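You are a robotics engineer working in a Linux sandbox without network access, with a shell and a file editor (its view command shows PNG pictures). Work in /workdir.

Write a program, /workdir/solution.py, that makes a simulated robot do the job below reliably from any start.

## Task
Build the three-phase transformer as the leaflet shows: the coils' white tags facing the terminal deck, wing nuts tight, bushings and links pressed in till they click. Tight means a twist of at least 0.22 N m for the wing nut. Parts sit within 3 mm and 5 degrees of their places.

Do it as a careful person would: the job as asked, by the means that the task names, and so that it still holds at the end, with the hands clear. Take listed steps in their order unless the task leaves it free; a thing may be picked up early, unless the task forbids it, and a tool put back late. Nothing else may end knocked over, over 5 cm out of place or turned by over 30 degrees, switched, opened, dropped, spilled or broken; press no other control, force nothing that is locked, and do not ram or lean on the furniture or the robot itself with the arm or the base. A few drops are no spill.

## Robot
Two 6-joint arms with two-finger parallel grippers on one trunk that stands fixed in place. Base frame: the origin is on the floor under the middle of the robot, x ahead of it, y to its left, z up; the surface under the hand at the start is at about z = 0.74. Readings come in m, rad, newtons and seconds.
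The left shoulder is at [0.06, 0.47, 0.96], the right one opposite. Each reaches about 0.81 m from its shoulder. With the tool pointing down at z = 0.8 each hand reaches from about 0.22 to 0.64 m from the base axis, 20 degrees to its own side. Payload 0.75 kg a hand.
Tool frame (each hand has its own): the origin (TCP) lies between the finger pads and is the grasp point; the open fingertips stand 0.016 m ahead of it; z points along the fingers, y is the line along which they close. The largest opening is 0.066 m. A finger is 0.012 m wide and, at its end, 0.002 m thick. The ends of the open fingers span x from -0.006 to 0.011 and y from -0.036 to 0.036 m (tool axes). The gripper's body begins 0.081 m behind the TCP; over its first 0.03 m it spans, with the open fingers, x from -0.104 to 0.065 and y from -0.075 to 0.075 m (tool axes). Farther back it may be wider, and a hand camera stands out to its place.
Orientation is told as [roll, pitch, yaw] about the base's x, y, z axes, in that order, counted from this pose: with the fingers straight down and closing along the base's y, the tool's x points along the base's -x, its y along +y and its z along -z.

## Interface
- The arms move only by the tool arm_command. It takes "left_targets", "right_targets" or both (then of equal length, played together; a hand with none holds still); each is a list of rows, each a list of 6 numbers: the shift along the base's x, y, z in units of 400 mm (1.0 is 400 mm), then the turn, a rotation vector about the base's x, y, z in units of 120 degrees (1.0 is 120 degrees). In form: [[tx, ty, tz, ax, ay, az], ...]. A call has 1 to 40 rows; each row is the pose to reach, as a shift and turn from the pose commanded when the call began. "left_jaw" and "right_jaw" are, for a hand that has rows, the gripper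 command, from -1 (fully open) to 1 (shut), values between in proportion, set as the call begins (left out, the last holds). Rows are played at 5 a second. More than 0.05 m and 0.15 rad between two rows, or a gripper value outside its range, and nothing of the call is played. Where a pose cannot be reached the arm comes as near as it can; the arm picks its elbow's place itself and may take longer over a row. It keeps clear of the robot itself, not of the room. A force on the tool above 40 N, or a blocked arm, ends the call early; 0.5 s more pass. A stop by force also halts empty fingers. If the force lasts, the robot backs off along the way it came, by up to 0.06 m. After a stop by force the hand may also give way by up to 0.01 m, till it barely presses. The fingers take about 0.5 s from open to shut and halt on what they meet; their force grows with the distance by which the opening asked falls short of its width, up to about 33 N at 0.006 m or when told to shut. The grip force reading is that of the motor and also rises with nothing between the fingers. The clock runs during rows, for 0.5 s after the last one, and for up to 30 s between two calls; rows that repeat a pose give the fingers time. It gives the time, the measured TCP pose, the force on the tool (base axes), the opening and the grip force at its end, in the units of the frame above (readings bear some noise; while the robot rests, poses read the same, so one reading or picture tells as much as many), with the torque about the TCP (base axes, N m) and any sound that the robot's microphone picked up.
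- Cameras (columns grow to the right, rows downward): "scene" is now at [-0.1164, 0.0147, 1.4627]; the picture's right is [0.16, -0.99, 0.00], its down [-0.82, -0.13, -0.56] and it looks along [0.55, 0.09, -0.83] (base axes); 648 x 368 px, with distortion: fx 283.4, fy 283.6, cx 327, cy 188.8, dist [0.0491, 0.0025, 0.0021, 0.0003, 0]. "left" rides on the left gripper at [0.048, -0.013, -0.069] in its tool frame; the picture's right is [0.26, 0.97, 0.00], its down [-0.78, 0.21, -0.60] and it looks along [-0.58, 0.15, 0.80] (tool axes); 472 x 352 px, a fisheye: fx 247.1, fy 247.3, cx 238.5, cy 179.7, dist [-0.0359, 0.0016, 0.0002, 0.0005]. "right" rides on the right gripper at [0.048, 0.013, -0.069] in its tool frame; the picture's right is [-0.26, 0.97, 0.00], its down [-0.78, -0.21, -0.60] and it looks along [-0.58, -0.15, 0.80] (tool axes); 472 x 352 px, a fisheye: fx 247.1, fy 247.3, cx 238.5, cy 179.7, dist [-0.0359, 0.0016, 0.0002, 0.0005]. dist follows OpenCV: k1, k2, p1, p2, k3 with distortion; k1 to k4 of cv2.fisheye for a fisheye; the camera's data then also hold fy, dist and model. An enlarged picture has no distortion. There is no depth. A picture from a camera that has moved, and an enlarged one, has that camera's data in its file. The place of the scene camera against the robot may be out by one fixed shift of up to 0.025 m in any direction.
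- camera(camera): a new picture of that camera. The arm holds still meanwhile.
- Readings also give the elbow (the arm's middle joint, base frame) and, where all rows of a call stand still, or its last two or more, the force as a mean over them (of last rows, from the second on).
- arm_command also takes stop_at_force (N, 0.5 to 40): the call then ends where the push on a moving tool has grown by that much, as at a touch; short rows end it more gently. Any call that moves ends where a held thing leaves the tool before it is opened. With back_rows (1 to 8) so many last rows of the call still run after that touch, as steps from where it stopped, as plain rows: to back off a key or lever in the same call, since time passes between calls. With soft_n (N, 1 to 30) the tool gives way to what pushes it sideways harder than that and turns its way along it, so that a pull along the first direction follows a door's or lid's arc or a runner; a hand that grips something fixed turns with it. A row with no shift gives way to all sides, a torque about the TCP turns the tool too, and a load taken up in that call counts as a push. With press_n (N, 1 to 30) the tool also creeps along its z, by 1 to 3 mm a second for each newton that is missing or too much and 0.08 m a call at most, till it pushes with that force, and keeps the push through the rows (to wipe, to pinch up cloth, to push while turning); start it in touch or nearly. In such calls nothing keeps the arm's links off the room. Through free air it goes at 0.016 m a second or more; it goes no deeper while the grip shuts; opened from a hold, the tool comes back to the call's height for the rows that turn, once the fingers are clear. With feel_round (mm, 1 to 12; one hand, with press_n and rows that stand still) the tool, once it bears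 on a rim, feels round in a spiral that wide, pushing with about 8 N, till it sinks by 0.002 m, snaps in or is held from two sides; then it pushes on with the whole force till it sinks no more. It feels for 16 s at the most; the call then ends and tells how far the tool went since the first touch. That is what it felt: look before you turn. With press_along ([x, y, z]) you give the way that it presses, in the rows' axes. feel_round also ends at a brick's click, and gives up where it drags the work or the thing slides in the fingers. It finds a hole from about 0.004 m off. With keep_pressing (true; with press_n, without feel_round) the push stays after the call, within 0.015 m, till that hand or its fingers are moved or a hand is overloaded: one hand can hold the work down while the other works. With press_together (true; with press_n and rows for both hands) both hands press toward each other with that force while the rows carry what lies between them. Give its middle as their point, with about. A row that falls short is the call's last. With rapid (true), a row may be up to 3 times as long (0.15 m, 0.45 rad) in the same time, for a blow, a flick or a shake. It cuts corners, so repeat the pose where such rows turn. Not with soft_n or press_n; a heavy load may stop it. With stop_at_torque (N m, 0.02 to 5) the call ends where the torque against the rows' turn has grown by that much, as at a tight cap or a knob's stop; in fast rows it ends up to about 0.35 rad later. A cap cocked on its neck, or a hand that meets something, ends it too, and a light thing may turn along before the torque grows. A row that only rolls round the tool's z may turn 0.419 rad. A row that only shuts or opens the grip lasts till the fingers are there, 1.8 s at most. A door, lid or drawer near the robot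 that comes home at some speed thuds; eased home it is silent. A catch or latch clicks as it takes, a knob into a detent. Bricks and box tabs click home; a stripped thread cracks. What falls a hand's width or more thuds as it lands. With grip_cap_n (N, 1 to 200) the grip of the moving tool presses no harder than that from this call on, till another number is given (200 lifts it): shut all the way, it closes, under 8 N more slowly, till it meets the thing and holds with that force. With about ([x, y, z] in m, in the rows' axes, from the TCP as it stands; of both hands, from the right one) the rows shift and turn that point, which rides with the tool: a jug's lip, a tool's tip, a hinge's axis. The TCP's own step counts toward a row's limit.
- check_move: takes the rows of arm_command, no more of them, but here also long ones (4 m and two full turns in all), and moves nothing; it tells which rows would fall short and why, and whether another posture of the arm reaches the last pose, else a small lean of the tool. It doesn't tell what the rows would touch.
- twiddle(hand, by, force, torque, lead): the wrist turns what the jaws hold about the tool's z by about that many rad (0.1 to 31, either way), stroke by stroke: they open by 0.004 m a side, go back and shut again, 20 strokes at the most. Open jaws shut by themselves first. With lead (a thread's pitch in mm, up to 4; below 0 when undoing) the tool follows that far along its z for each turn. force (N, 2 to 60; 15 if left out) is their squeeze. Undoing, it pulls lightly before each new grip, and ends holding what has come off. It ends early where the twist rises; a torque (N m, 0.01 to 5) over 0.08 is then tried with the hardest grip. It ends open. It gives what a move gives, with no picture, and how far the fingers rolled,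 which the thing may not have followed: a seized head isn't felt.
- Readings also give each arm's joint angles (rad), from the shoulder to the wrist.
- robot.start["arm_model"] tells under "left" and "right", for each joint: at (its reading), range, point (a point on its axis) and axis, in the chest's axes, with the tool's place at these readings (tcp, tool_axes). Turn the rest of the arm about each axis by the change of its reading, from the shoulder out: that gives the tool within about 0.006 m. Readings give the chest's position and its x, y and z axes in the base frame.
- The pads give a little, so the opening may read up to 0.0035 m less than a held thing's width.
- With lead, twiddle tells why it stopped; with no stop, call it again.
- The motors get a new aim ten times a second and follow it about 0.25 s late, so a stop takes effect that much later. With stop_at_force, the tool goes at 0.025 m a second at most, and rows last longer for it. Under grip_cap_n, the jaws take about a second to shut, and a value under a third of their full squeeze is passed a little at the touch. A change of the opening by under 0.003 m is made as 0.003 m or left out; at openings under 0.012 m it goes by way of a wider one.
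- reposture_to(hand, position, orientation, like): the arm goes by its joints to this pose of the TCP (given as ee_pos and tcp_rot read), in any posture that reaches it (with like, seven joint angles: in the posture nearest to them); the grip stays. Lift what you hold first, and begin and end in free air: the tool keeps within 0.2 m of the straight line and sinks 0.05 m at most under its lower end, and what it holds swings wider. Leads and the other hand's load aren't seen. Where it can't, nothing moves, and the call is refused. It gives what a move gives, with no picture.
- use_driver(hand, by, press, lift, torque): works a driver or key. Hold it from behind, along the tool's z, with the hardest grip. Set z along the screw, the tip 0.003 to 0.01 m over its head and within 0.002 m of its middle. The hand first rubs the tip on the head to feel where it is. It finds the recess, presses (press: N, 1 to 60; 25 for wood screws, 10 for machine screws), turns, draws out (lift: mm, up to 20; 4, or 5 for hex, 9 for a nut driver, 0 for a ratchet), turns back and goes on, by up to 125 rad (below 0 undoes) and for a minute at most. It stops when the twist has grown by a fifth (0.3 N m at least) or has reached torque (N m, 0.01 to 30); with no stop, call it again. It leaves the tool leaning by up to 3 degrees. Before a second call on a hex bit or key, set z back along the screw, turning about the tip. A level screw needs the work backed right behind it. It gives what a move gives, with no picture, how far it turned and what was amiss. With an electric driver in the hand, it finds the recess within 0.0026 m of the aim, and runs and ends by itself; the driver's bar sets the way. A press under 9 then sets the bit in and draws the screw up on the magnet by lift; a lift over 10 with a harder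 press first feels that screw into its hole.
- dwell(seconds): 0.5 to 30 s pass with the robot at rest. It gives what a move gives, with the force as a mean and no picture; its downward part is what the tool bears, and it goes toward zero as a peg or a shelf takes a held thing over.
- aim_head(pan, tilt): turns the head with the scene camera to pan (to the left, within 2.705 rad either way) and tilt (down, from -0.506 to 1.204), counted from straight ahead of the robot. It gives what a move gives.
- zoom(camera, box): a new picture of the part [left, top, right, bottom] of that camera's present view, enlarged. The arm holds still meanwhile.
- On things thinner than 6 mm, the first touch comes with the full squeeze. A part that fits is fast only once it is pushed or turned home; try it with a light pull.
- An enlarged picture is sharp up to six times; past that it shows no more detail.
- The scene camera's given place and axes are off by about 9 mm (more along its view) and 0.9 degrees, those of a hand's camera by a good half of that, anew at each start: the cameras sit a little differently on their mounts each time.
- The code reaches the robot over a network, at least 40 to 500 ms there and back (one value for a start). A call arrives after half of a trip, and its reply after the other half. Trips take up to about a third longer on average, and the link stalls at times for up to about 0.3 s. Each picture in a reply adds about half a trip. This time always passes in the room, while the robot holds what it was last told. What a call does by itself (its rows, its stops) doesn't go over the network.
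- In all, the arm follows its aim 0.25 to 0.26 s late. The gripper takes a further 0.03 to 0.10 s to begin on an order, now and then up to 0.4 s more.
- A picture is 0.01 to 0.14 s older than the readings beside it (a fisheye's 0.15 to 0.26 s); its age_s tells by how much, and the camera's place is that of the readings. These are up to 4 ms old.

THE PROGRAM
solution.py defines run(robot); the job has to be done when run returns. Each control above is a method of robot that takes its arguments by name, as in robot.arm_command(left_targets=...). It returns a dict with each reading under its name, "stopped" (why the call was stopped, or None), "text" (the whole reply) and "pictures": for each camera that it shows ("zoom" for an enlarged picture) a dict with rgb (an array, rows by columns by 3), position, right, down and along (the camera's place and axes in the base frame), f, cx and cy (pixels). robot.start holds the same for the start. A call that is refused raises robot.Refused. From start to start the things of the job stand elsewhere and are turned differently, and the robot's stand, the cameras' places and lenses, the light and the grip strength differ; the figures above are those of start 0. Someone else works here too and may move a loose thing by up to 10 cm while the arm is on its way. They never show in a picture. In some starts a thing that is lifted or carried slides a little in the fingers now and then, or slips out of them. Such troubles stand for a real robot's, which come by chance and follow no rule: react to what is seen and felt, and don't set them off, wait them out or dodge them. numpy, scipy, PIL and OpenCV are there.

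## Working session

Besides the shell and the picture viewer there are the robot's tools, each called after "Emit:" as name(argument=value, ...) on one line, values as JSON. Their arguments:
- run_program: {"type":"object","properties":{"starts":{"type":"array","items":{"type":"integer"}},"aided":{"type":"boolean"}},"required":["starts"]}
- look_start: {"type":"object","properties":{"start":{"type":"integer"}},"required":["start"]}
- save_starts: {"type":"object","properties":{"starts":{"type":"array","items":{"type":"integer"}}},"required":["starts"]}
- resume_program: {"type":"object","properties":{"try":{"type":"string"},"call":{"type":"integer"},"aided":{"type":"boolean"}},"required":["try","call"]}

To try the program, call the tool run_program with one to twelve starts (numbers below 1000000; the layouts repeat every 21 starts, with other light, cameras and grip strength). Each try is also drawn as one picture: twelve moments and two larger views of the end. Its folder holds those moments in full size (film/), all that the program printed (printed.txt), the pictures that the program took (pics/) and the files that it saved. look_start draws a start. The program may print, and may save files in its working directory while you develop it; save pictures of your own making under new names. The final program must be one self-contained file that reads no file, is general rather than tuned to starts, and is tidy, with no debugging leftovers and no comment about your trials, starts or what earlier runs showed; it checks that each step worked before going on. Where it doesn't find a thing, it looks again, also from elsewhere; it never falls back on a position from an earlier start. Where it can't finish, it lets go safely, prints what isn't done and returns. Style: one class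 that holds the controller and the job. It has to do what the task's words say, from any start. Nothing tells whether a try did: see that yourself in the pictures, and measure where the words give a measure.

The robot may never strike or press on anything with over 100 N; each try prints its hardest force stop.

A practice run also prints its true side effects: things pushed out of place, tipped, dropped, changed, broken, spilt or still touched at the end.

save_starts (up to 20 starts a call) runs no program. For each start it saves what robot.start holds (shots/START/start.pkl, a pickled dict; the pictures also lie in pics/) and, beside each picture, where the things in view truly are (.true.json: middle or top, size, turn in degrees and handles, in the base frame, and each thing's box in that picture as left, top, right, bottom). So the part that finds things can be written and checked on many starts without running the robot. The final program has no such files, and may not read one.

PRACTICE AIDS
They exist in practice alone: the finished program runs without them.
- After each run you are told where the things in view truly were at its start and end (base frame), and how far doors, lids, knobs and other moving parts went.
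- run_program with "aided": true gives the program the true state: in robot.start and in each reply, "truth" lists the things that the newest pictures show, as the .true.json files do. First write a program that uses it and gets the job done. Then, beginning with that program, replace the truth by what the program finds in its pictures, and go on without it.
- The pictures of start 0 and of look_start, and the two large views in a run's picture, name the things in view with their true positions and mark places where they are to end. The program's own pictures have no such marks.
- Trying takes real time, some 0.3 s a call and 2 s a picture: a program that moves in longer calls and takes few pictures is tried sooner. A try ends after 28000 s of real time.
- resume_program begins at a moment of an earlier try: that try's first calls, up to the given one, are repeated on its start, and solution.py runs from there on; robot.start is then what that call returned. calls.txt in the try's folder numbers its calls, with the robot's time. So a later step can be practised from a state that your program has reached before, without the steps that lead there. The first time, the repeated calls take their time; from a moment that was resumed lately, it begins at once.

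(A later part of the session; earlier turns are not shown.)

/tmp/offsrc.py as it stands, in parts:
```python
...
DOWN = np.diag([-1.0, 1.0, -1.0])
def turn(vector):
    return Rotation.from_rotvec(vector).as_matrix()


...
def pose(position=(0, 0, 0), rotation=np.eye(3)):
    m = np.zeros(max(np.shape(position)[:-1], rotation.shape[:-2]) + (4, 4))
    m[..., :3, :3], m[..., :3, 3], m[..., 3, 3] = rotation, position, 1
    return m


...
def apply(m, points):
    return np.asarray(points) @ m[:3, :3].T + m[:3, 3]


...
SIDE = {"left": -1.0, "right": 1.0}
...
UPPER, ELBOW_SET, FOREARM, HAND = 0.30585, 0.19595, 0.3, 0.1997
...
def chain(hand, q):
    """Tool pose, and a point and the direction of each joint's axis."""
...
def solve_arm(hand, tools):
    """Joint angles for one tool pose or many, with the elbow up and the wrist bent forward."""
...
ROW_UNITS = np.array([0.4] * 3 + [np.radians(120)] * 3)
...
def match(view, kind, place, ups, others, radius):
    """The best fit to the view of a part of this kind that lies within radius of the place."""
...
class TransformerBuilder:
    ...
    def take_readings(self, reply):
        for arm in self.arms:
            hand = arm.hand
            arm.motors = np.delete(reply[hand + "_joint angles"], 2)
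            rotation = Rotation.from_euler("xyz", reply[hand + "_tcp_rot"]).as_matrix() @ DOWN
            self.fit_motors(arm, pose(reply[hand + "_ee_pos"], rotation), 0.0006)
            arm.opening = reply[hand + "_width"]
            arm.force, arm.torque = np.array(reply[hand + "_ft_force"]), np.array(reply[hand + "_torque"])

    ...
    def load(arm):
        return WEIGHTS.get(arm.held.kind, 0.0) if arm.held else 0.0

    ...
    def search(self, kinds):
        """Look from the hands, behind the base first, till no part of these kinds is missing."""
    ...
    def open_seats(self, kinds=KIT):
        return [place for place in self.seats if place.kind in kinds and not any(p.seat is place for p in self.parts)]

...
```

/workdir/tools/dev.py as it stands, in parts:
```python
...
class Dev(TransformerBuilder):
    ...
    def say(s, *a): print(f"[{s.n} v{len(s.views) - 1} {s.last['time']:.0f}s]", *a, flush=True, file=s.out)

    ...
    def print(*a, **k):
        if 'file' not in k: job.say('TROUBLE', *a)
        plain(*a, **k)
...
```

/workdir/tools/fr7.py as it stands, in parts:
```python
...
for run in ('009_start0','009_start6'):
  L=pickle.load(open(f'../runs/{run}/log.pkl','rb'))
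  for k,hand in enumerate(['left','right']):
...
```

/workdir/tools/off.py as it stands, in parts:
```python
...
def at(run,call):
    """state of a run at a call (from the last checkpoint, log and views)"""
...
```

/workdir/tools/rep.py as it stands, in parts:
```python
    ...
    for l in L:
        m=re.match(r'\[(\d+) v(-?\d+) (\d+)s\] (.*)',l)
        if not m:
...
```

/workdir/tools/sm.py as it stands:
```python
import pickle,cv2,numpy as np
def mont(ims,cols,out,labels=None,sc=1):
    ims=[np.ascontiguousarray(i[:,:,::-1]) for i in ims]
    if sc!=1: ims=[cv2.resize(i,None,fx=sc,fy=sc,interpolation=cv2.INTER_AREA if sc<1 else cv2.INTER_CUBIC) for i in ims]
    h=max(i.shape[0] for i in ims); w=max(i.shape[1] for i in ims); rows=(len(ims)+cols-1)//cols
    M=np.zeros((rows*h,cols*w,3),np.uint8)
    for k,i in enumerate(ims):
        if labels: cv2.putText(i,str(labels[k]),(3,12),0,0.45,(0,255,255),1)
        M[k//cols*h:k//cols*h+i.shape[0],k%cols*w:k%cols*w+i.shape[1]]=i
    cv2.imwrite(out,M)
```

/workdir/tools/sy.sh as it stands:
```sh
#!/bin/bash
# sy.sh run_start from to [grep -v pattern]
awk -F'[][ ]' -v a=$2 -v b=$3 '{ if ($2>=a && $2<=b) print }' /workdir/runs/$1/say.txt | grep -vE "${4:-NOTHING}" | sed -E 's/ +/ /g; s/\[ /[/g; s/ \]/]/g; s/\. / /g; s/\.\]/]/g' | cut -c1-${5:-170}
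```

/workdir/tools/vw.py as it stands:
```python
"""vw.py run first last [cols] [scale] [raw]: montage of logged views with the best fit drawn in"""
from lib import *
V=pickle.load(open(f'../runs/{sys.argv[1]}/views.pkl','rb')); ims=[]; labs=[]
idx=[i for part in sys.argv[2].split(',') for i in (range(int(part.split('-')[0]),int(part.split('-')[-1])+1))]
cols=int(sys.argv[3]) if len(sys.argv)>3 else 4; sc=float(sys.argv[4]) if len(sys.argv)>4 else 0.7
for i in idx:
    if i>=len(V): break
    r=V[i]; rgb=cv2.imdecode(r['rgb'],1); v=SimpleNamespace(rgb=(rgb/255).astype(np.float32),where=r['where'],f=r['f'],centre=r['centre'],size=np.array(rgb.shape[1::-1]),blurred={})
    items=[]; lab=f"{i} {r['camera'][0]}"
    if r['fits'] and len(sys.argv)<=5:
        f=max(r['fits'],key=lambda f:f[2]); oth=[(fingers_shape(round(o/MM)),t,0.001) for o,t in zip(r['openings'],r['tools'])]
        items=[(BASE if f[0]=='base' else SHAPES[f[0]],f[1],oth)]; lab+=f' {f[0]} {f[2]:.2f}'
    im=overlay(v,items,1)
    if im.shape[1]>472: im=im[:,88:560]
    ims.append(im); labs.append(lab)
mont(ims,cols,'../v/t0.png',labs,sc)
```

```bash
cd /workdir/tools && cat lg.py | cut -c1-300; ./sy.sh 025_start2 470 500 "glide|push"; python lg.py 025_start2 560 580 left | cut -c1-170;  ./sy.sh 025_start4 870 1200 "glide|push|torque grew|left the" | cut -c1-100 | awk 'NR<70'
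```

```text
"""lg.py run first last hand: joint readings, forces per call"""
from lib import *
L=pickle.load(open(f'../runs/{sys.argv[1]}/log.pkl','rb')); h=sys.argv[4] if len(sys.argv)>4 else 'right'
for e in L[int(sys.argv[2])-1:int(sys.argv[3])]:
    r=e['reply']
    if h+'_ee_pos' not in r: print(e['n'],e['name']); continue
    rows=e['args'].get(h+'_targets'); 
    print(e['n'],e['name'][:4],f"{r['time']:.0f}",np.array(r[h+'_ee_pos'])*1000,'q',np.delete(r[h+'_joint angles'],2),'F',np.round(r[h+'_ft_force']),'T',r[h+'_torque'],'rows',rows and len(rows),rows and (np.array(rows[-1])*ROW_UNITS*1000).round(0))
[470 v153 850s] load True 0.67 2 [-0.1 -0 0] [0 0.4 -0.1]
[475 v154 857s] part nut 0.74/112 [-2.2 -1 -1.2] [1.2 -0.6 1.7]
[475 v154 857s] MOVE nut left seat d0 L0 2.6 [419 -101 748] h-26t35 h-105t55F [576 188 873] w36 a0 M10.8/12.2
[480 v155 876s] part nut 0.76/106 [2 1.6 -1.3] [7.4 -4.3 -4.1]
[482 v156 878s] part nut 0.81/106 [0.1 -0.3 -0.2] [1.5 -1.2 2]
[484 v156 881s] shut w 34.7 g 33.4 T [-0.07 -0.05 -0.06]
[486 v157 883s] load True 0.79 2 [0.4 -0 0] [0 -0.1 -0.5]
[489 v158 890s] load True 0.76 2 [-0 0 0.1] [-0.2 -0 -0.1]
[490 v159 890s] seat 0.79/157 [-0.1 1.3 0] [0.3 -0.2 0.2]
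[494 v159 899s] checkpoint nut on
[494 v159 899s] sweep left 156 ['h49t30', 'h-29t30', 'h-107t30']
[499 v160 913s] nut True 0.87 yaw 146 z 6.6 [('TRUE', [570, 188, 890], -34.0, 0)]
560 zoom
561 arm_ 1002 [574.5 195.2 889.9] q [ 0.668  0.93   0.742 -0.545  1.487  1.571] F [-7.  4. -1.] T [-0.05, -0.05, -0.03] rows 28 [   1.   -1.    3.  -37.  -32. 2739.]
562 arm_ 1004 [579.9 198.1 892.4] q [ 0.66   0.93   0.737 -0.55   1.475  1.581] F [ 5. -3.  2.] T [0.02, 0.01, 0.08] rows 2 [0. 0. 0. 0. 0. 0.]
563 arm_ 1005 [582.6 197.2 892.6] q [ 0.654  0.829  0.929 -0.555  1.288  1.443] F [-0.  2. -3.] T [-0.04, -0.19, 0.01] rows 28 [   -2.    -5.     1.    26.    41. -2748.]
564 arm_ 1006 [582.7 196.9 892.6] q [ 0.651  0.803  0.981 -0.559  1.236  1.417] F [20. -9. -6.] T [0.24, -0.13, 0.25] rows 3 [-10.  -9.   8.  -4.   9. -78.]
565 arm_ 1008 [582.8 196.3 892.6] q [ 0.649  0.784  1.016 -0.555  1.196  1.374] F [ 23. -11.  -5.] T [0.23, -0.03, 0.32] rows 3 [ -0.  -0.  -0.   2.  -0. -53.]
566 arm_ 1009 [583.1 195.8 892.4] q [ 0.646  0.768  1.044 -0.552  1.161  1.335] F [ 22. -10.  -5.] T [0.14, -0.08, 0.26] rows 3 [  0.  -0.  -0.   2.   0. -53.]
567 arm_ 1010 [583.3 195.3 892.4] q [ 0.642  0.744  1.091 -0.55   1.105  1.297] F [21. -9. -8.] T [-0.02, -0.23, 0.16] rows 3 [ -0.  -0.  -0.   2.  -1. -53.]
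568 arm_ 1011 [583.4 194.7 892.3] q [ 0.639  0.728  1.119 -0.548  1.068  1.255] F [ 25. -12.  -5.] T [0.11, -0.02, 0.3] rows 3 [  0.  -0.  -0.   2.   1. -53.]
569 arm_ 1012 [583.7 193.9 892.2] q [ 0.635  0.712  1.15  -0.545  1.028  1.208] F [ 26. -12.  -6.] T [0.13, -0.04, 0.29] rows 3 [ -0.  -0.  -0.   2.  -1. -52.]
570 arm_ 1013 [583.7 193.3 892.3] q [ 0.63   0.696  1.182 -0.539  0.986  1.162] F [ 28. -14.  -6.] T [0.16, -0.02, 0.28] rows 3 [  0.  -0.  -0.   2.   1. -53.]
571 arm_ 1014 [583.8 192.6 892.1] q [ 0.625  0.681  1.208 -0.524  0.948  1.107] F [ 29. -14.  -7.] T [0.11, -0.12, 0.28] rows 3 [ -0.  -0.  -0.   2.  -1. -52.]
572 arm_ 1016 [583.9 191.8 891.8] q [ 0.618  0.668  1.232 -0.511  0.911  1.054] F [ 28. -13.  -7.] T [0.12, -0.05, 0.27] rows 3 [ -0.  -0.  -0.   2.   1. -53.]
573 arm_ 1017 [583.7 191.4 891.6] q [ 0.613  0.654  1.257 -0.497  0.873  1.002] F [ 31. -14.  -8.] T [0.11, -0.1, 0.3] rows 3 [ -0.  -0.  -0.   2.  -1. -52.]
574 arm_ 1018 [583.8 190.4 891.8] q [ 0.606  0.644  1.274 -0.475  0.841  0.929] F [ 31. -15.  -7.] T [0.11, -0.07, 0.25] rows 3 [ -0.  -0.  -0.   2.   1. -53.]
575 arm_ 1019 [583.7 189.8 891.6] q [ 0.597  0.632  1.299 -0.45   0.803  0.864] F [ 33. -16.  -9.] T [0.09, -0.07, 0.24] rows 3 [ -0.  -0.  -0.   2.  -1. -52.]
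576 arm_ 1020 [583.5 189.2 891.5] q [ 0.59   0.627  1.307 -0.422  0.785  0.796] F [ 33. -17.  -9.] T [0.06, -0.12, 0.22] rows 3 [ -1.   1.  -1.   5.   5. -51.]
577 arm_ 1021 [583.1 188.1 891.2] q [ 0.583  0.616  1.326 -0.396  0.75   0.726] F [ 33. -17. -10.] T [0.1, -0.15, 0.2] rows 3 [  1.   0.   0.  -1.  -5. -52.]
578 arm_ 1022 [583.6 187.7 891.2] q [ 0.578  0.609  1.342 -0.382  0.721  0.679] F [ 5. -2. -5.] T [-0.02, 0.01, -0.01] rows 3 [ -1.   1.  -1.   5.   5. -51.]
579 arm_ 1024 [584.3 188.2 891.5] q [ 0.578  0.609  1.342 -0.391  0.723  0.684] F [ 0. -0. -1.] T [0.06, 0.05, 0.02] rows 2 [0. 0. 0. 0. 0. 0.]
580 zoom
[872 v262 1954s] shut w 34.6 g 33.1 T [-0.04 -0.01 0.01]
[874 v263 1957s] load True 0.71 2 [-0.9 0.1 -0.5] [-0.1 -1 -0.9]
[877 v264 1965s] load True 0.73 2 [0 -0 0.1] [-0.2 0 -0.1]
[878 v265 1965s] seat 0.75/190 [-1.6 1.5 1] [-0.2 -0.4 -0]
[882 v265 1972s] press from 7.9
[886 v265 1977s] press True to 5.7
[889 v265 1984s] checkpoint nut on
[889 v265 1984s] sweep right 96 ['h82t45', 'h34t45', 'h-14t45']
[893 v266 1996s] nut True 0.88 yaw 77 z 6.9 [('TRUE', [620, -98, 890], 78.0, 0)]
[895 v266 2001s] shut w 23.9 g 32.8 T [-0.02 -0.12 -0.04]
[897 v266 2008s] stroke 96 twist 0.06 calls 3
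[898 v267 2008s] nut True 0.65 yaw 164 z 6.4 [('TRUE', [620, -98, 890], -16.0, 0)]
[900 v267 2015s] shut w 32.0 g 32.7 T [0.04 0.08 0]
[902 v267 2022s] stroke 96 twist 0.14 calls 3
[903 v268 2022s] nut True 0.78 yaw 73 z 6.2 [('TRUE', [620, -98, 889], -107.0, 0)]
[905 v268 2028s] shut w 14.6 g 32.8 T [-0.14 0.11 0.04]
[907 v268 2034s] stroke 96 twist 0.13 calls 3
[908 v269 2034s] nut True 0.58 yaw 154 z 6.2 [('TRUE', [620, -98, 889], 152.0, 0)]
[910 v269 2041s] shut w 30.8 g 33.1 T [-0.01 -0.04 0.03]
[942 v269 2089s] stroke 96 twist 0.17 calls 33
[943 v270 2089s] nut True 0.83 yaw 2 z 5.6 [('TRUE', [620, -98, 889], 2.0, 0)]
[945 v270 2095s] shut w 30.9 g 33.5 T [-0.08 -0.12 -0.06]
[948 v270 2100s] stroke 96 twist 0.56 calls 4
[949 v271 2100s] nut True 0.8 yaw 163 z 5.6 [('TRUE', [620, -98, 889], -16.0, 0)]
[950 v272 2100s] nut True 0.82 yaw 163 z 5.6 [('TRUE', [620, -98, 889], -16.0, 0)]
[952 v272 2104s] shut w 31.5 g 33.3 T [0.07 -0.08 -0.11]
[956 v272 2111s] stroke 96 twist 0.52 calls 5
[957 v273 2111s] nut True 0.83 yaw 130 z 5.5 [('TRUE', [620, -98, 889], -50.0, 0)]
[958 v274 2111s] nut True 0.82 yaw 130 z 5.5 [('TRUE', [620, -98, 889], -50.0, 0)]
[960 v274 2116s] shut w 24.8 g 33.4 T [0.01 -0.01 0.06]
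[962 v274 2122s] stroke 96 twist 0.1 calls 3
[963 v275 2122s] nut True 0.86 yaw 8 z 5.0 [('TRUE', [620, -98, 888], -172.0, 0)]
[965 v275 2129s] shut w 32.8 g 33.3 T [-0.1 0.08 0.01]
[967 v275 2135s] stroke 96 twist 0.05 calls 3
[968 v276 2135s] nut True 0.6 yaw 145 z 5.0 [('TRUE', [620, -98, 888], 145.0, 0)]
[970 v276 2142s] shut w 14.0 g 31.9 T [0.01 0.05 0.1]
[972 v276 2148s] stroke 96 twist 0.09 calls 3
[973 v277 2148s] nut True 0.81 yaw 6 z 4.4 [('TRUE', [620, -98, 888], 7.0, 0)]
[975 v277 2155s] shut w 33.3 g 32.8 T [-0.06 -0.15 -0.08]
[977 v277 2161s] stroke 96 twist 0.09 calls 3
[978 v278 2161s] nut True 0.44 yaw 143 z 4.6 [('TRUE', [620, -98, 888], -32.0, 0)]
[980 v278 2167s] shut w 14.7 g 33.2 T [0.1 -0.1 -0.06]
[982 v278 2173s] stroke 96 twist 0.12 calls 3
[983 v279 2173s] nut True 0.85 yaw 8 z 4.1 [('TRUE', [620, -98, 887], -171.0, 0)]
[985 v279 2180s] shut w 31.9 g 33.1 T [-0.08 0 0.02]
[1004 v279 2211s] stroke 96 twist 0.27 calls 20
[1005 v280 2211s] nut True 0.73 yaw 171 z 4.2 [('TRUE', [620, -98, 887], 171.0, 0)]
[1007 v280 2217s] shut w 31.9 g 33.4 T [-0.05 -0.15 -0.06]
[1009 v280 2223s] stroke 96 twist 0.11 calls 3
[1010 v281 2223s] nut True 0.84 yaw 10 z 3.5 [('TRUE', [620, -98, 887], 10.0, 0)]
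[1012 v281 2230s] shut w 32.9 g 32.6 T [-0.1 0.08 0]
[1014 v281 2236s] stroke 96 twist 0.03 calls 3
[1015 v282 2236s] nut True 0.73 yaw 144 z 3.3 [('TRUE', [620, -98, 887], -36.0, 0)]
[1017 v282 2242s] shut w 14.4 g 33.0 T [-0.07 -0.03 0.01]
[1019 v282 2248s] stroke 96 twist 0.08 calls 3
[1020 v283 2248s] nut True 0.82 yaw 3 z 3.1 [('TRUE', [620, -98, 886], -177.0, 0)]
[1022 v283 2256s] shut w 33.1 g 33.2 T [-0.07 -0.06 -0.12]
[1024 v283 2262s] stroke 96 twist 0.08 calls 3
[1025 v284 2262s] nut True 0.86 yaw 87 z 2.9 [('TRUE', [620, -98, 886], 87.0, 0)]
[1027 v284 2268s] shut w 14.3 g 33.0 T [0.03 -0.19 -0.08]
[1029 v284 2274s] stroke 96 twist 0.09 calls 3
[1030 v285 2274s] nut True 0.7 yaw 168 z 2.3 [('TRUE', [620, -98, 886], -11.0, 0)]
[1032 v285 2281s] shut w 33.3 g 33.3 T [0 0.05 0.06]
[1048 v285 2306s] stroke 96 twist 0.12 calls 17
[1049 v286 2306s] nut True 0.91 yaw 67 z 2.3 [('TRUE', [620, -98, 885], -113.0, 0)]
[1051 v286 2313s] shut w 24.7 g 33.1 T [0.03 -0.09 0.34]
[1083 v286 2360s] stroke 96 twist 0.34 calls 33
[1084 v287 2360s] nut True 0.69 yaw 156 z 2.1 [('TRUE', [620, -98, 885], 157.0, 0)]
[1086 v287 2367s] shut w 3.2 g 33.3 T [-0.04 0.08 0.19]
```

```bash
cd /workdir/tools && python lg.py 025_start4 1044 1104 right | cut -c1-170 | awk 'NR<12 || NR>36' ; python vw.py 025_start4 267,270,271,286,287,288,289,290 4 0.8
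```

```text
1044 arm_ 2300 [619.5 -91.2 893. ] q [ 0.749  0.918  0.867 -0.738  0.88   1.155] F [5. 0. 0.] T [0.09, -0.07, 0.11] rows 3 [  0.  -0.   0.   2.   0. -53.]
1045 arm_ 2302 [619.7 -91.4 893.2] q [ 0.757  0.946  0.813 -0.75   0.939  1.194] F [ 4. -0.  1.] T [0.05, -0.06, 0.1] rows 3 [ -0.  -0.   0.   2.  -1. -54.]
1046 arm_ 2303 [619.9 -91.7 893.2] q [ 0.766  0.984  0.738 -0.754  1.009  1.223] F [-1. -3.  1.] T [0.07, -0.04, 0.12] rows 3 [  1.  -0.   0.   1.  -1. -53.]
1047 arm_ 2305 [620.1 -92.1 893.3] q [ 0.773  1.019  0.668 -0.756  1.072  1.243] F [ 2. -2.  0.] T [0.05, -0.09, 0.1] rows 3 [ -0.  -0.   0.   3.  -0. -54.]
1048 arm_ 2306 [619.1 -94.2 893.1] q [ 0.773  1.021  0.667 -0.756  1.084  1.248] F [-4. -5.  2.] T [0.07, -0.08, 0.06] rows 2 [0. 0. 0. 0. 0. 0.]
1049 zoom
1050 arm_ 2311 [616.1 -97.5 881.6] q [ 0.421  1.019  0.681  0.691  1.082 -1.225] F [-8. -3.  0.] T [-0.05, -0.1, -0.06] rows 18 [   2.   -6.   -7.  -78.   12. 1652.]
1051 arm_ 2313 [617.1 -98.  881.6] q [ 0.419  1.025  0.67   0.691  1.087 -1.25 ] F [-6. -2. -0.] T [0.03, -0.09, 0.34] rows 2 [0. 0. 0. 0. 0. 0.]
1052 arm_ 2314 [618.5 -92.3 890.2] q [ 0.438  0.956  0.782  0.693  0.967 -1.173] F [-2. -2. -2.] T [-0.07, 0.11, 0.12] rows 3 [   7.    4.   35.   45.  -49. -118.]
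1053 arm_ 2316 [618.6 -92.3 890.4] q [ 0.447  0.929  0.834  0.679  0.913 -1.133] F [-1. -2. -2.] T [-0.05, 0.14, 0.06] rows 3 [  0.  -0.  -0.  -1.  -2. -51.]
1054 arm_ 2317 [618.4 -92.4 890.7] q [ 0.454  0.901  0.892  0.677  0.85  -1.103] F [ 2. -1. -2.] T [-0.04, 0.09, 0.06] rows 3 [ -1.   0.   1.   8.   1. -52.]
1080 arm_ 2356 [620.  -91.2 896.9] q [ 0.768  0.991  0.714 -0.747  1.031  1.161] F [-12. -10.  -1.] T [0.18, 0.07, 0.12] rows 3 [ -0.  -1. -18. -15.  18. -57.]
1081 arm_ 2357 [620.2 -91.5 896.9] q [ 0.775  1.037  0.625 -0.754  1.105  1.173] F [-11.  -9.   0.] T [0.13, 0.02, 0.12] rows 3 [ -1.  -1.  -4.  -7.   7. -53.]
1082 arm_ 2359 [620.2 -92.  897. ] q [ 0.78   1.089  0.517 -0.744  1.182  1.171] F [-12. -12. -12.] T [-0.01, -0.1, 0.11] rows 3 [  1.   2.  23.  30. -27. -50.]
1083 arm_ 2360 [623.8 -90.6 904.8] q [ 0.78   1.089  0.501 -0.757  1.176  1.178] F [-0. -0. -1.] T [0.02, 0.09, -0.05] rows 2 [0. 0. 0. 0. 0. 0.]
1084 zoom
1085 arm_ 2365 [624.1 -94.5 898.9] q [ 0.417  1.025  0.628  0.709  1.087 -1.218] F [-8. -4.  0.] T [0.07, -0.06, -0.06] rows 18 [   1.   -6.  -26. -109.   10. 1648.]
1086 arm_ 2367 [615.8 -78.9 898.7] q [ 0.442  1.028  0.628  0.717  1.077 -1.237] F [ 6.  7. -0.] T [-0.04, 0.08, 0.19] rows 2 [0. 0. 0. 0. 0. 0.]
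1087 arm_ 2371 [618.1 -77.5 904.3] q [ 0.637  0.761  1.154 -0.223  0.386  0.267] F [4. 2. 3.] T [-0.2, 0.03, -0.01] rows 18 [   -6.     5.    -5.    88.    20. -1640.]
1088 arm_ 2373 [614.4 -77.9 904.6] q [ 0.656  0.759  1.143 -0.326  0.436  0.421] F [10. 10.  9.] T [0.1, -0.16, 0.14] rows 3 [ -4. -15. -26. -43.  69. -86.]
1089 arm_ 2374 [613.6 -77.7 905.1] q [ 0.668  0.761  1.143 -0.421  0.449  0.553] F [10. 10.  5.] T [0.16, -0.12, 0.17] rows 3 [  1.  -1.   1.   3.  -3. -54.]
1090 arm_ 2376 [616.2 -83.5 906.3] q [ 0.674  0.766  1.119 -0.487  0.506  0.667] F [0. 0. 1.] T [-0.03, 0.08, -0.06] rows 3 [  2.   2.   5.   8.  -6. -50.]
1091 arm_ 2378 [608.5 -72.6 906.5] q [ 0.693  0.766  1.119 -0.478  0.506  0.663] F [-2.  1. -1.] T [0.02, -0.09, 0.05] rows 2 [0. 0. 0. 0. 0. 0.]
1092 zoom
1093 arm_ 2382 [600.2 -76.8 898.9] q [ 0.508  0.82   1.019  0.642  0.735 -0.951] F [-1. -1.  6.] T [-0.22, 0.04, -0.16] rows 12 [   3.  -13.  -28. -103.    6. 1067.]
1094 arm_ 2383 [608.1 -86.1 899.7] q [ 0.492  0.817  1.025  0.639  0.723 -0.967] F [10.  3.  2.] T [-0.05, 0.08, 0.06] rows 2 [0. 0. 0. 0. 0. 0.]
1095 arm_ 2388 [615.9 -82.2 904.5] q [ 0.791  1.009  0.663 -0.768  1.07   1.243] F [1. 2. 5.] T [0.19, -0.13, 0.08] rows 20 [   17.   -13.   -13.    33.   -13. -1335.]
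1096 arm_ 2390 [606.2 -66.7 905.3] q [ 0.817  1.009  0.661 -0.771  1.065  1.248] F [0. 3. 0.] T [0.06, -0.09, 0.11] rows 2 [0. 0. 0. 0. 0. 0.]
1097 zoom
1098 arm_ 2393 [592.  -75.1 900.7] q [ 0.696  0.735  1.168 -0.386  0.532  0.576] F [-22. -10.  12.] T [-0.42, 0.1, -0.61] rows 13 [   1.   -5.   -4.  -59.    4. 1136.]
1099 arm_ 2395 [592.1 -73.  903.5] q [ 0.719  0.745  1.145 -0.504  0.572  0.731] F [-4. -4.  0.] T [0.04, -0.07, 0.03] rows 2 [0. 0. 0. 0. 0. 0.]
1100 arm_ 2399 [611.7 -77.1 893.5] q [ 0.812  1.131  0.457 -0.77   1.211  1.239] F [-8. -5.  3.] T [0.07, -0.06, 0.08] rows 16 [  25.  -16.  -15.  -12.  -34. -628.]
1101 arm_ 2400 [605.  -68.1 893.4] q [ 0.829  1.133  0.454 -0.771  1.215  1.257] F [-3.  5.  8.] T [0.15, 0.08, -0.1] rows 2 [0. 0. 0. 0. 0. 0.]
1102 zoom
1103 arm_ 2406 [618.  -94.5 881.9] q [ 0.431  0.97   0.784  0.716  0.974 -1.222] F [-8. -3.  0.] T [0.02, -0.05, -0.05] rows 18 [   2.   -6.   -7.  -78.   12. 1652.]
1104 arm_ 2407 [617.7 -93.9 882. ] q [ 0.431  0.976  0.777  0.716  0.979 -1.222] F [-5. -3.  1.] T [-0.09, -0.07, -0.03] rows 2 [0. 0. 0. 0. 0. 0.]
```

View /workdir/v/t0.png

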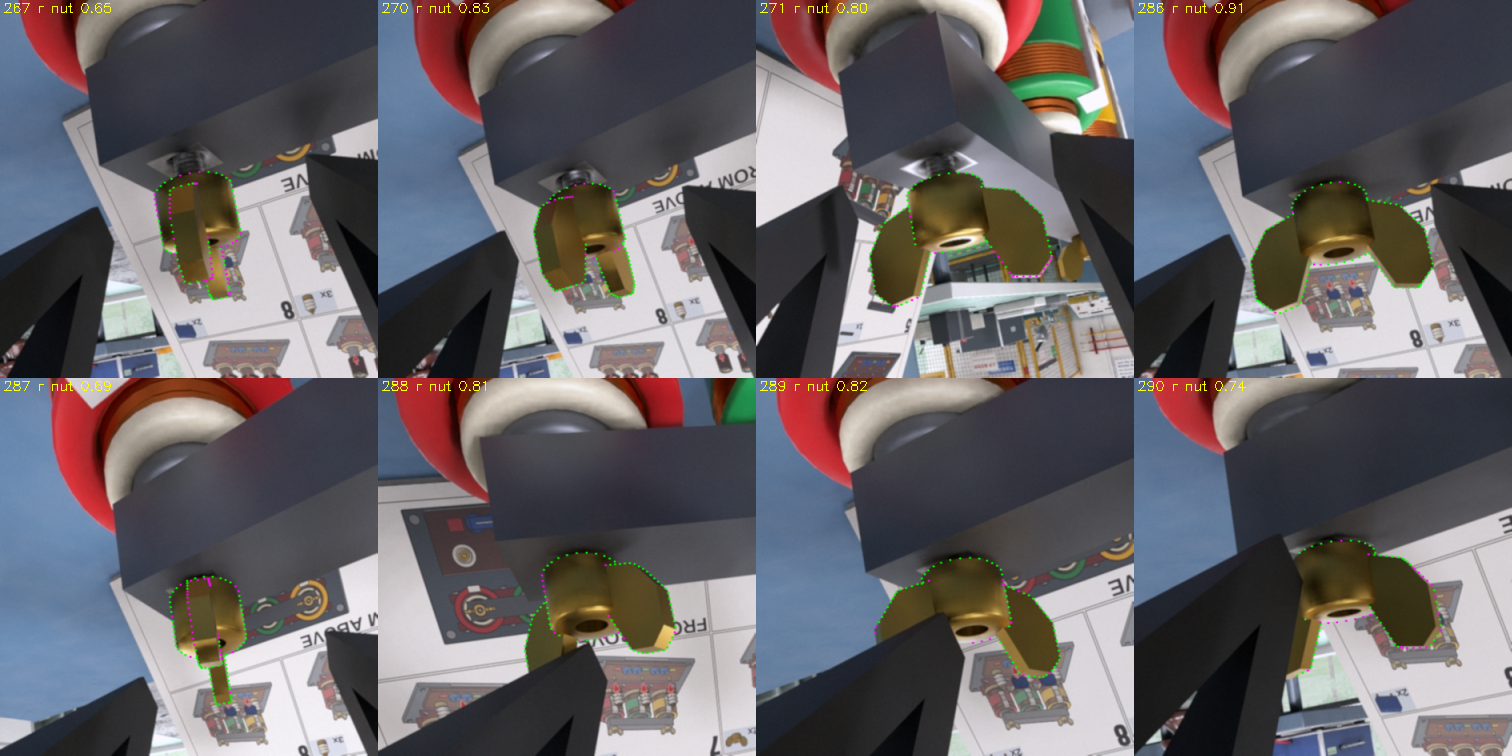

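```bash
cd /workdir/tools && cat > cm.py <<'E'
"""cm.py run a b hand: accumulated command minus measured, in joints (mrad)"""
from off import *
L=pickle.load(open(f'../runs/{sys.argv[1]}/log.pkl','rb')); h=sys.argv[4]; cmd=None; side=list(SIDE).index(h)
s=at(sys.argv[1],int(sys.argv[2])); off=s.arms[side].offsets
for e in L[:int(sys.argv[3])]:
    r=e['reply']
    if h+'_ee_pos' not in r: continue
    M=pose(r[h+'_ee_pos'],Rotation.from_euler('xyz',r[h+'_tcp_rot']).as_matrix()@DOWN)
    if cmd is None: cmd=pose(0.008*Z)@M
    rows=e['args'].get(h+'_targets')
    if rows:
        d=np.array(rows[-1])*ROW_UNITS; cmd=pose(cmd[:3,3]+d[:3],turn(d[3:])@cmd[:3,:3])
        if r.get('stopped'): cmd=M
        if e['n']>=int(sys.argv[2]):
            q=e['motors'][side]; T=chain(h,q+off)[0]; pad=apply(T,(0.0025,0,0.004))
            print(e['n'],len(rows),'jaw' if h+'_jaw' in e['args'] else '   ','S' if r.get('stopped') else ' ','dq',((solve_arm(h,cmd)-q)*1000).round(),'bend',round(solve_arm(h,cmd)[2]-ELBOW_SET,2),'pad',(pad*1000).round(1),'F',np.round(r[h+'_ft_force']),'Tz',r[h+'_torque'][2],'w',round(r[h+'_width']*1000,1))
E
python cm.py 025_start4 1018 1092 right | awk 'NR<16 || (NR>26 && NR<36) || NR>56' | cut -c1-170
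```

```text
1018 18       dq [ -0.   7. -10.   7.   5.  -6.] bend 0.44 pad [ 621.3 -100.1  887.9] F [-3. -5. -2.] Tz 0.08 w 14.4
1019 2 jaw   dq [-0.  7. -2.  9. -5.  1.] bend 0.44 pad [ 621.5 -101.2  890.3] F [-6. -7.  1.] Tz 0.08 w 48.4
1021 18       dq [  1. -23.  54.  -1. -44. -36.] bend 0.49 pad [621.2 -98.6 889.1] F [-8. -4.  0.] Tz -0.08 w 48.4
1022 2 jaw   dq [ -0. -23.  55.  -3. -49. -32.] bend 0.49 pad [619.6 -97.6 888.9] F [-9. -4. -0.] Tz -0.12 w 33.1
1023 18       dq [ -0.  15. -23.  12.  16.  -5.] bend 0.47 pad [ 620.8 -100.2  888.3] F [-3. -4. -2.] Tz 0.08 w 32.9
1024 2 jaw   dq [ -1.  11. -12.  12.   1.  -4.] bend 0.47 pad [ 620.4 -101.6  889. ] F [-6. -7.  0.] Tz 0.08 w 47.8
1026 18       dq [  3. -29.  67.  -6. -52. -36.] bend 0.5 pad [620.9 -98.8 888.9] F [-8. -4.  0.] Tz -0.07 w 47.8
1027 2 jaw   dq [  3. -28.  59. -17. -52. -18.] bend 0.5 pad [619.3 -97.8 887.5] F [-7. -3.  1.] Tz -0.08 w 14.3
1028 18       dq [  1.  10. -10.   3.   9.   4.] bend 0.46 pad [620.4 -99.8 887.5] F [-2. -4. -1.] Tz 0.09 w 14.3
1029 2 jaw   dq [ -0.  -1.  15.   3. -14.   8.] bend 0.46 pad [ 620.5 -101.   888.6] F [-7. -6. -1.] Tz 0.05 w 48.4
1031 18       dq [  6. -17.  40. -12. -40. -19.] bend 0.51 pad [ 620.1 -100.8  886.9] F [-8. -3. -1.] Tz -0.07 w 48.4
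1032 2 jaw   dq [  4. -20.  45. -13. -44. -23.] bend 0.51 pad [619.1 -99.2 886.8] F [-1. -2.  6.] Tz 0.06 w 33.3
1033 18     S dq [ 0. -0.  1. -1. -2.  2.] bend 0.96 pad [622.1 -97.6 887. ] F [0. 0. 4.] Tz -0.01 w 32.6
1034 3       dq [  4. -22.  14. -19.   7.  19.] bend 0.97 pad [621.7 -97.9 887.2] F [16. 11. -5.] Tz 0.02 w 32.6
1035 3       dq [ 4. 13. -5. -8. 14. 15.] bend 0.95 pad [621.8 -98.2 887.3] F [ 7.  5. -0.] Tz -0.05 w 32.2
1047 3       dq [ 3. 11. -2. 11.  8. 12.] bend 0.47 pad [ 622.2 -100.3  887.4] F [ 2. -2.  0.] Tz 0.1 w 32.2
1048 2 jaw   dq [ 3. 10. -1. 13. -5.  6.] bend 0.47 pad [ 621.3 -102.4  887.1] F [-4. -5.  2.] Tz 0.06 w 48.4
1050 18       dq [  2.   2.   6.  -5. -23. -15.] bend 0.49 pad [ 617.2 -100.7  882.1] F [-8. -3.  0.] Tz -0.06 w 48.4
1051 2 jaw   dq [  4.  -3.  17.  -6. -26.   9.] bend 0.49 pad [ 618.7 -101.1  882.2] F [-6. -2. -0.] Tz 0.34 w 24.7
1052 3       dq [ -0. -46.  24.  -2. -45.  -7.] bend 0.61 pad [620.1 -95.5 890.5] F [-2. -2. -2.] Tz 0.12 w 14.6
1053 3       dq [ -0. -45.  26.  -4. -49.  -9.] bend 0.66 pad [620.4 -95.5 890.5] F [-1. -2. -2.] Tz 0.06 w 14.6
1054 3       dq [  1. -44.  21.  -8. -47.  -0.] bend 0.72 pad [620.3 -95.5 890.4] F [ 2. -1. -2.] Tz 0.06 w 14.6
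1055 3       dq [ -0. -35.   5. -15. -30.  -3.] bend 0.76 pad [620.7 -95.6 890.4] F [-1. -0. -2.] Tz 0.06 w 14.6
1056 3       dq [  0. -35.   5. -19. -30.   6.] bend 0.8 pad [620.8 -95.8 890.4] F [ 1. -0. -2.] Tz 0.1 w 14.6
1078 3       dq [ -3.   0.  -8.  -5. -21.  10.] bend 0.63 pad [622.3 -99.1 890.7] F [-9. -7. -2.] Tz 0.08 w 14.6
1079 3       dq [  2. -10. -40.  -7.  12.  -3.] bend 0.58 pad [621.8 -99.5 891.2] F [  1.  -2. -15.] Tz 0.08 w 14.6
1080 3       dq [ -1.   4. -15.  -7. -14.   6.] bend 0.5 pad [622.4 -99.5 891. ] F [-12. -10.  -1.] Tz 0.12 w 14.6
1081 3       dq [ -2.   5.  -8.  -2. -14.   9.] bend 0.42 pad [622.4 -99.8 890.9] F [-11.  -9.   0.] Tz 0.12 w 14.6
1082 3       dq [  1. -31.  -1. -12. -20.  24.] bend 0.32 pad [ 622.2 -100.   890.9] F [-12. -12. -12.] Tz 0.11 w 14.6
1083 2 jaw   dq [  1. -31.  15.   1. -14.  17.] bend 0.32 pad [625.9 -98.7 898.6] F [-0. -0. -1.] Tz -0.05 w 48.5
1085 18       dq [  3.  -5.  21.  -8. -29. -18.] bend 0.45 pad [625.3 -97.7 899.5] F [-8. -4.  0.] Tz -0.06 w 48.5
1086 2 jaw   dq [-22.  -8.  21. -17. -18.   1.] bend 0.45 pad [617.2 -82.1 899.3] F [ 6.  7. -0.] Tz 0.19 w 3.2
1087 18     S dq [ 1. -0.  1. -6. -1.  6.] bend 0.96 pad [622.4 -84.5 899.8] F [4. 2. 3.] Tz -0.01 w 7.7
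1088 3       dq [-14.  26.  17. -10.  20.   9.] bend 0.96 pad [618.6 -85.1 900. ] F [10. 10.  9.] Tz 0.14 w 7.4
1089 3       dq [-16.  30.   7.  -1.  31.   0.] bend 0.95 pad [618.  -85.2 900.3] F [10. 10.  5.] Tz 0.17 w 7.5
1090 3     S dq [-0.  0.  0.  1. -0. -0.] bend 0.92 pad [620.2 -91.2 901.4] F [0. 0. 1.] Tz -0.06 w 0.0
1091 2 jaw   dq [-19.   0.   1.  -8.  -0.   3.] bend 0.92 pad [612.6 -80.3 901.7] F [-2.  1. -1.] Tz 0.05 w 47.5
```

```bash
cd /workdir/tools && cat > nt.py <<'E'
"""nt.py run...: nut strokes with raw and corrected twist"""
from off import *
import re
for run in sys.argv[1:]:
    L=pickle.load(open(f'../runs/{run}/log.pkl','rb')); S=open(f'../runs/{run}/say.txt').read().split('\n'); out=[]
    for l in S:
        m=re.match(r'\[(\d+) v',l)
        if not m: continue
        n=int(m.group(1))
        if 'sweep' in l:
            h=l.split('sweep')[1].split()[0]; s=at(run,n); side=list(SIDE).index(h); arm=s.arms[side]; piv=(s.base@s.open_seats(['nut'])[0].where)[:3,3]; print(run,' '.join(out)); out=['\n'+l[l.index('sweep'):][:16]]; last=None; act=True
        elif ' nut True' in l and out:
            yaw,z=map(float,re.search(r'yaw (\S+) z (\S+)',l).groups())
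            if last is not None: out.append(f'>{(last-yaw+10)%180-10:.0f} z{z}|')
            last=yaw
        elif 'shut w' in l and out: n0=n; w=float(l.split('shut w')[1].split()[0])
        elif ' stroke ' in l:
            raw=[];cor=[]
            for e in L[n0:n-1]:
                r=e['reply']; T=chain(h,e['motors'][side]+arm.offsets)[0]; F=np.array(r[h+'_ft_force']); raw.append(r[h+'_torque'][2]); cor.append(raw[-1]+np.cross(T[:3,3]-piv,F)[2])
            out.append(f'w{w:.0f}'+(f' n{len(raw)} {max(raw):.2f}/{max(cor):.2f}' if len(raw)>1 else ''))
    print(' '.join(out))
E
python nt.py 025_start2 025_start4 025_start8 025_start0 | cut -c1-1500
```

```text
Traceback (most recent call last):
  File "/workdir/tools/nt.py", line 2, in <module>
    from off import *
  File "/workdir/tools/off.py", line 6, in <module>
    open('/tmp/offsrc.py','w').write(src); exec(compile(src,'/tmp/offsrc.py','exec'))
                                           ~~~~^^^^^^^^^^^^^^^^^^^^^^^^^^^^^^^^^^^^^^
  File "/tmp/offsrc.py", line 8, in <module>
    from scipy.optimize import least_squares
  File "scipy/linalg/_cythonized_array_utils.pyx", line 11, in init scipy.linalg._cythonized_array_utils
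  File "/workdir/tools/nt.py", line 11, in <module>
    h=l.split('sweep')[1].split()[0]; s=at(run,n); side=list(SIDE).index(h); arm=s.arms[side]; piv=(s.base@s.open_seats(['nut'])[0].where)[:3,3]; print(run,' '.join(out)); out=['\n'+l[l.index('sweep'):][:16]]; last=None; act=True
                                        ^^
NameError: name 'at' is not defined
```

```bash
cd /workdir/tools && mv nt.py nuts.py && python nuts.py 025_start2 025_start4 025_start8 025_start0 2>&1 | cut -c1-1500 | tail -30
```

```text
025_start2 
Traceback (most recent call last):
  File "/workdir/tools/nuts.py", line 13, in <module>
    yaw,z=map(float,re.search(r'yaw (\S+) z (\S+)',l).groups())
                    ^^^^^^^^^^^^^^^^^^^^^^^^^^^^^^^^^^^^^^^^
AttributeError: 'NoneType' object has no attribute 'groups'
```

```bash
cd /workdir/tools && sed -i "s/elif ' nut True' in l and out:/elif ' nut True' in l and 'INSPECT' not in l and out:/" nuts.py && python nuts.py 025_start2 025_start4 025_start8 025_start0 2>&1 | cut -c1-1500 | tail -30
```

```text
025_start2 
025_start2 
sweep left 156 [ w32 n52 0.35/0.35 >145 z6.3| w15 >132 z5.9| w12 n16 0.32/0.07 >37 z6.1| w15 >126 z5.6| w14 >154 z5.2| w15 >-9 z4.5| w15 >1 z3.9| w15 >2 z3.6| w15 >-3 z3.2| w15 >2 z2.6| w15 >1 z2.0| w15 >-2 z1.7| w15 n32 0.14/0.14 >-1 z0.9| w12 n2 0.64/0.61 >108 z0.9|

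sweep left 108 [ w15 >115 z6.1| w33 >99 z6.0| w14 >107 z5.5| w32 >115 z5.1| w14 >80 z5.1| w15 >140 z4.7| w34 >105 z4.2| w14 >108 z4.2| w15 >149 z3.5| w34 >105 z3.2| w14 >107 z2.9| w14 >155 z2.6| w34 >102 z2.0| w15 >107 z2.1| w15 >142 z1.5| w34 >103 z1.3| w14 >110 z0.9| w14 >156 z0.7| w35 n5 0.48/0.49 >21 z0.5|
025_start4 
025_start4 
sweep left 72 [' w15 >53 z6.5| w33 >73 z6.2| w15 >73 z6.1| w15 >35 z6.0| w33 >72 z5.8| w15 >70 z5.8| w14 >41 z5.6| w33 >73 z5.0| w15 >73 z5.0| w15 >29 z5.0| w34 >73 z4.6| w15 >72 z4.7| w15 >32 z4.5| w33 >72 z4.1| w15 >75 z4.3| w14 >33 z4.0| w34 >72 z3.5| w15 >74 z3.7| w15 >41 z3.7| w35 >72 z3.2| w15 >74 z3.1| w15 >35 z3.0| w34 >69 z3.0| w15 >73 z2.4| w15 >35 z2.6| w35 >72 z2.1| w15 >76 z2.3| w15 >35 z2.0| w35 >72 z1.8| w15 n2 0.14/0.14 >75 z1.7| w15 >35 z1.5| w35 >72 z1.2| w15 >77 z1.1| w15 >27 z1.0| w35 >73 z0.8| w15 >63 z0.8|

sweep right 96 [ w24 >93 z6.4| w32 >91 z6.2| w15 >99 z6.2| w31 n31 0.17/0.11 >152 z5.6| w31 n2 0.56/0.56 >19 z5.6| >0 z5.6| w32 n3 0.52/0.53 >33 z5.5| >0 z5.5| w25 >122 z5.0| w33 >43 z5.0| w14 >139 z4.4| w33 >43 z4.6| w15 >135 z4.1| w32 n18 0.27/0.27 >17 z4.2| w32 >161 z3.5| w33 >46 z3.3| w14 >141 z3.1| w33 >96 z2.9| w14 >99 z2.3| w33 n15 0.12/0.12 >101 z2.3| w25 n31 0.12/0.12 >91 z2.1| w3 n4 0.17/0.00 >28 z2.1| w0 >94 z2.4| w0 >135 z2.3| w31 >70 z2.0| w33 >43 z2.2| w14 >139 z1.6| w33 n20 0.14/0.14 >42 z1.4| w25 n31 0.12/0.11 >143 z1.2| w34 >31 z0.8| w25 >22 z1.2|
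025_start8 
025_start8 
sweep left 120 [ w32 >123 z6.0| w15 >95 z6.0| w15 >143 z5.2| w32 >124 z4.9| w15 >97 z4.7| w15 >140 z4.3| w33 >123 z3.8| w15 >103 z3.7| w15 >132 z3.5| w33 >121 z3.0| w15 >102 z2.8| w15 >139 z2.3| w34 >122 z2.1| w15 >95 z1.8| w14 >147 z0.9| w33 >126 z1.0| w15 >89 z0.9| w14 >140 z0.4|

sweep right 108  w15 >94 z5.9| w15 >144 z5.4| w33 >103 z5.1| w14 >109 z4.7| w14 >152 z4.3| w34 >107 z4.1| w15 >107 z3.7| w15 >148 z3.3| w35 >111 z3.0| w15 w15 >64 z2.2| w34 >32 z2.3| w15 >149 z1.9| w34 >101 z1.5| w14 >110 z1.3| w15 >152 z0.7| w34 >109 z0.5| w15 >87 z0.1| w15 >155 z0.1|
025_start0 
025_start0 
sweep right 96 [ w15 w33 >18 z4.7| w15 >62 z4.3| w32 >159 z3.9| w15 >41 z4.0| w15 >141 z3.7| w33 n26 0.15/0.16 >49 z3.5| w24 >135 z3.1| w34 >46 z3.0| w15 >128 z2.6| w15 >41 z2.5| w15 >140 z1.9| w15 >41 z2.1| w15 >143 z1.7| w34 n5 0.10/0.11 >46 z1.4| w24 >129 z1.1| w15 >36 z0.9| w33 >147 z0.5| w33 n16 0.13/0.13 >47 z0.4| w24 >131 z0.0| w15 >41 z0.1| w15 >142 z-0.2| w33 >44 z-0.6| w15 >99 z-0.6|

sweep right 156  w15 >157 z5.2| w15 >1 z4.6| w15 >0 z4.0| w15 >1 z3.6| w15 >-1 z3.0| w15 >0 z2.6| w15 >0 z1.9| w15 >0 z1.7| w15 >1 z1.0| w15 >-2 z0.8| w15 >1 z0.2| w15 >0 z-0.2| w15 n3 0.46/0.47 >37 z-0.2|
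```

```bash
cd /workdir/tools && ./sy.sh 025_start8 858 935 | cut -c1-140; grep -h "stroke .* twist 0.[4-9]" ../runs/025_start*/say.txt | cut -c1-60; python vw.py 025_start8 26,238-240,258-261 4 0.8
```

```text
[858 v236 1701s] press True to -3.3
[860 v236 1704s] glide True err [1.8 0.2 -0.4] [5 -4 -1] F [2 -4 -4] w 51.7
[862 v237 1713s] INSPECT link True 0.66 [-0.2 -0.1 0.2] [0.1 -1.5 -0.1] []
[862 v237 1713s] MOVE link right slide 4.5 [628 -55 747] h61t62 [-0 -150 0] w5 gain 0.13
[865 v238 1725s] part link 0.65/79 [0.8 1.5 -0.5] [-0.3 -0.3 0.6]
[866 v238 1727s] glide True err [0.7 -1.4 -0.1] [6 3 -9] F [-5 -2 3] w 5.5
[867 v239 1727s] part link 0.46/70 [0.7 1.4 -0.3] [0.2 0.5 1.2]
[868 v239 1728s] glide True err [2.3 -0.4 0.4] [-4 -5 -1] F [-5 -2 4] w 5.5
[869 v239 1729s] glide True err [1.1 1.1 2.7] [0 -3 3] F [1 1 3] w 5.5
[873 v239 1741s] glide True err [-0.3 0.9 -0.7] [-4 1 7] F [5 1 -3] w 5.5
[874 v239 1743s] glide True err [-1.2 2.5 1.1] [3 -6 8] F [4 0 -5] w 5.5
[875 v240 1743s] part link 0.01/113 [-0.5 0.3 -0] [-0 0 -0]
[875 v240 1743s] TROUBLE link: the part does not lie as it was left
[877 v240 1747s] glide True err [0.9 -1.4 -0.2] [1 2 -4] F [4 0 -3] w 21.5
[886 v248 1754s] SURVEY missing ['link']
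[887 v249 1754s] INSPECT link False 0.13 [0 0 0] [0 0 0] []
[895 v257 1754s] SURVEY missing ['link']
[898 v258 1779s] SEARCH 1 missing []
[898 v258 1779s] MOVE link right slide 4.8 [629 -52 747] h69t61 [-0 -150 0] w12 gain 0.13
[901 v259 1790s] part link 0.65/102 [-0.3 2.2 -0.8] [-0.3 -1.1 1.2]
[902 v259 1792s] glide True err [-0.5 1.4 2.9] [0 1 -2] F [-5 -2 2] w 11.8
[903 v260 1792s] part link 0.54/105 [-1.1 -2 -1] [-0.1 0.9 -1.4]
[904 v260 1794s] glide True err [1.3 -0.1 1.5] [4 -7 5] F [-4 -3 3] w 11.8
[905 v260 1795s] glide True err [1.8 0.7 3.3] [5 -2 -5] F [3 0 5] w 11.8
[909 v260 1807s] glide True err [0.3 0.1 0.8] [2 -0 -2] F [6 2 -4] w 11.8
[910 v260 1809s] glide True err [-0.3 0.5 -1.1] [-1 -4 -1] F [5 2 -3] w 11.8
[911 v261 1809s] part link 0.11/116 [-3 19.9 8.7] [5.4 -0.5 15.6]
[911 v261 1809s] TROUBLE link: the part does not lie as it was left
[913 v261 1813s] glide True err [-0 -0.7 0.6] [2 4 1] F [6 1 -3] w 27.8
[922 v269 1819s] SURVEY missing ['link']
[923 v270 1819s] INSPECT link False 0.13 [0 0 0] [0 0 0] []
[931 v278 1819s] SURVEY missing ['link']
[934 v279 1844s] SEARCH 1 missing []
[934 v279 1844s] TROUBLE link: no part is within reach
[760 v222 1815s]     stroke 156 twist 0.46 calls 5
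[666 v173 1237s]     stroke 156 twist 0.64 calls 4
[894 v234 1698s]     stroke 108 twist 0.48 calls 7
[670 v187 1496s]     stroke 72 twist 0.7 calls 3
[948 v270 2100s]     stroke 96 twist 0.56 calls 4
[956 v272 2111s]     stroke 96 twist 0.52 calls 5
[1184 v296 2554s]     stroke 96 twist 0.46 calls 2
[552 v172 1120s]     stroke 120 twist 0.6 calls 3
```

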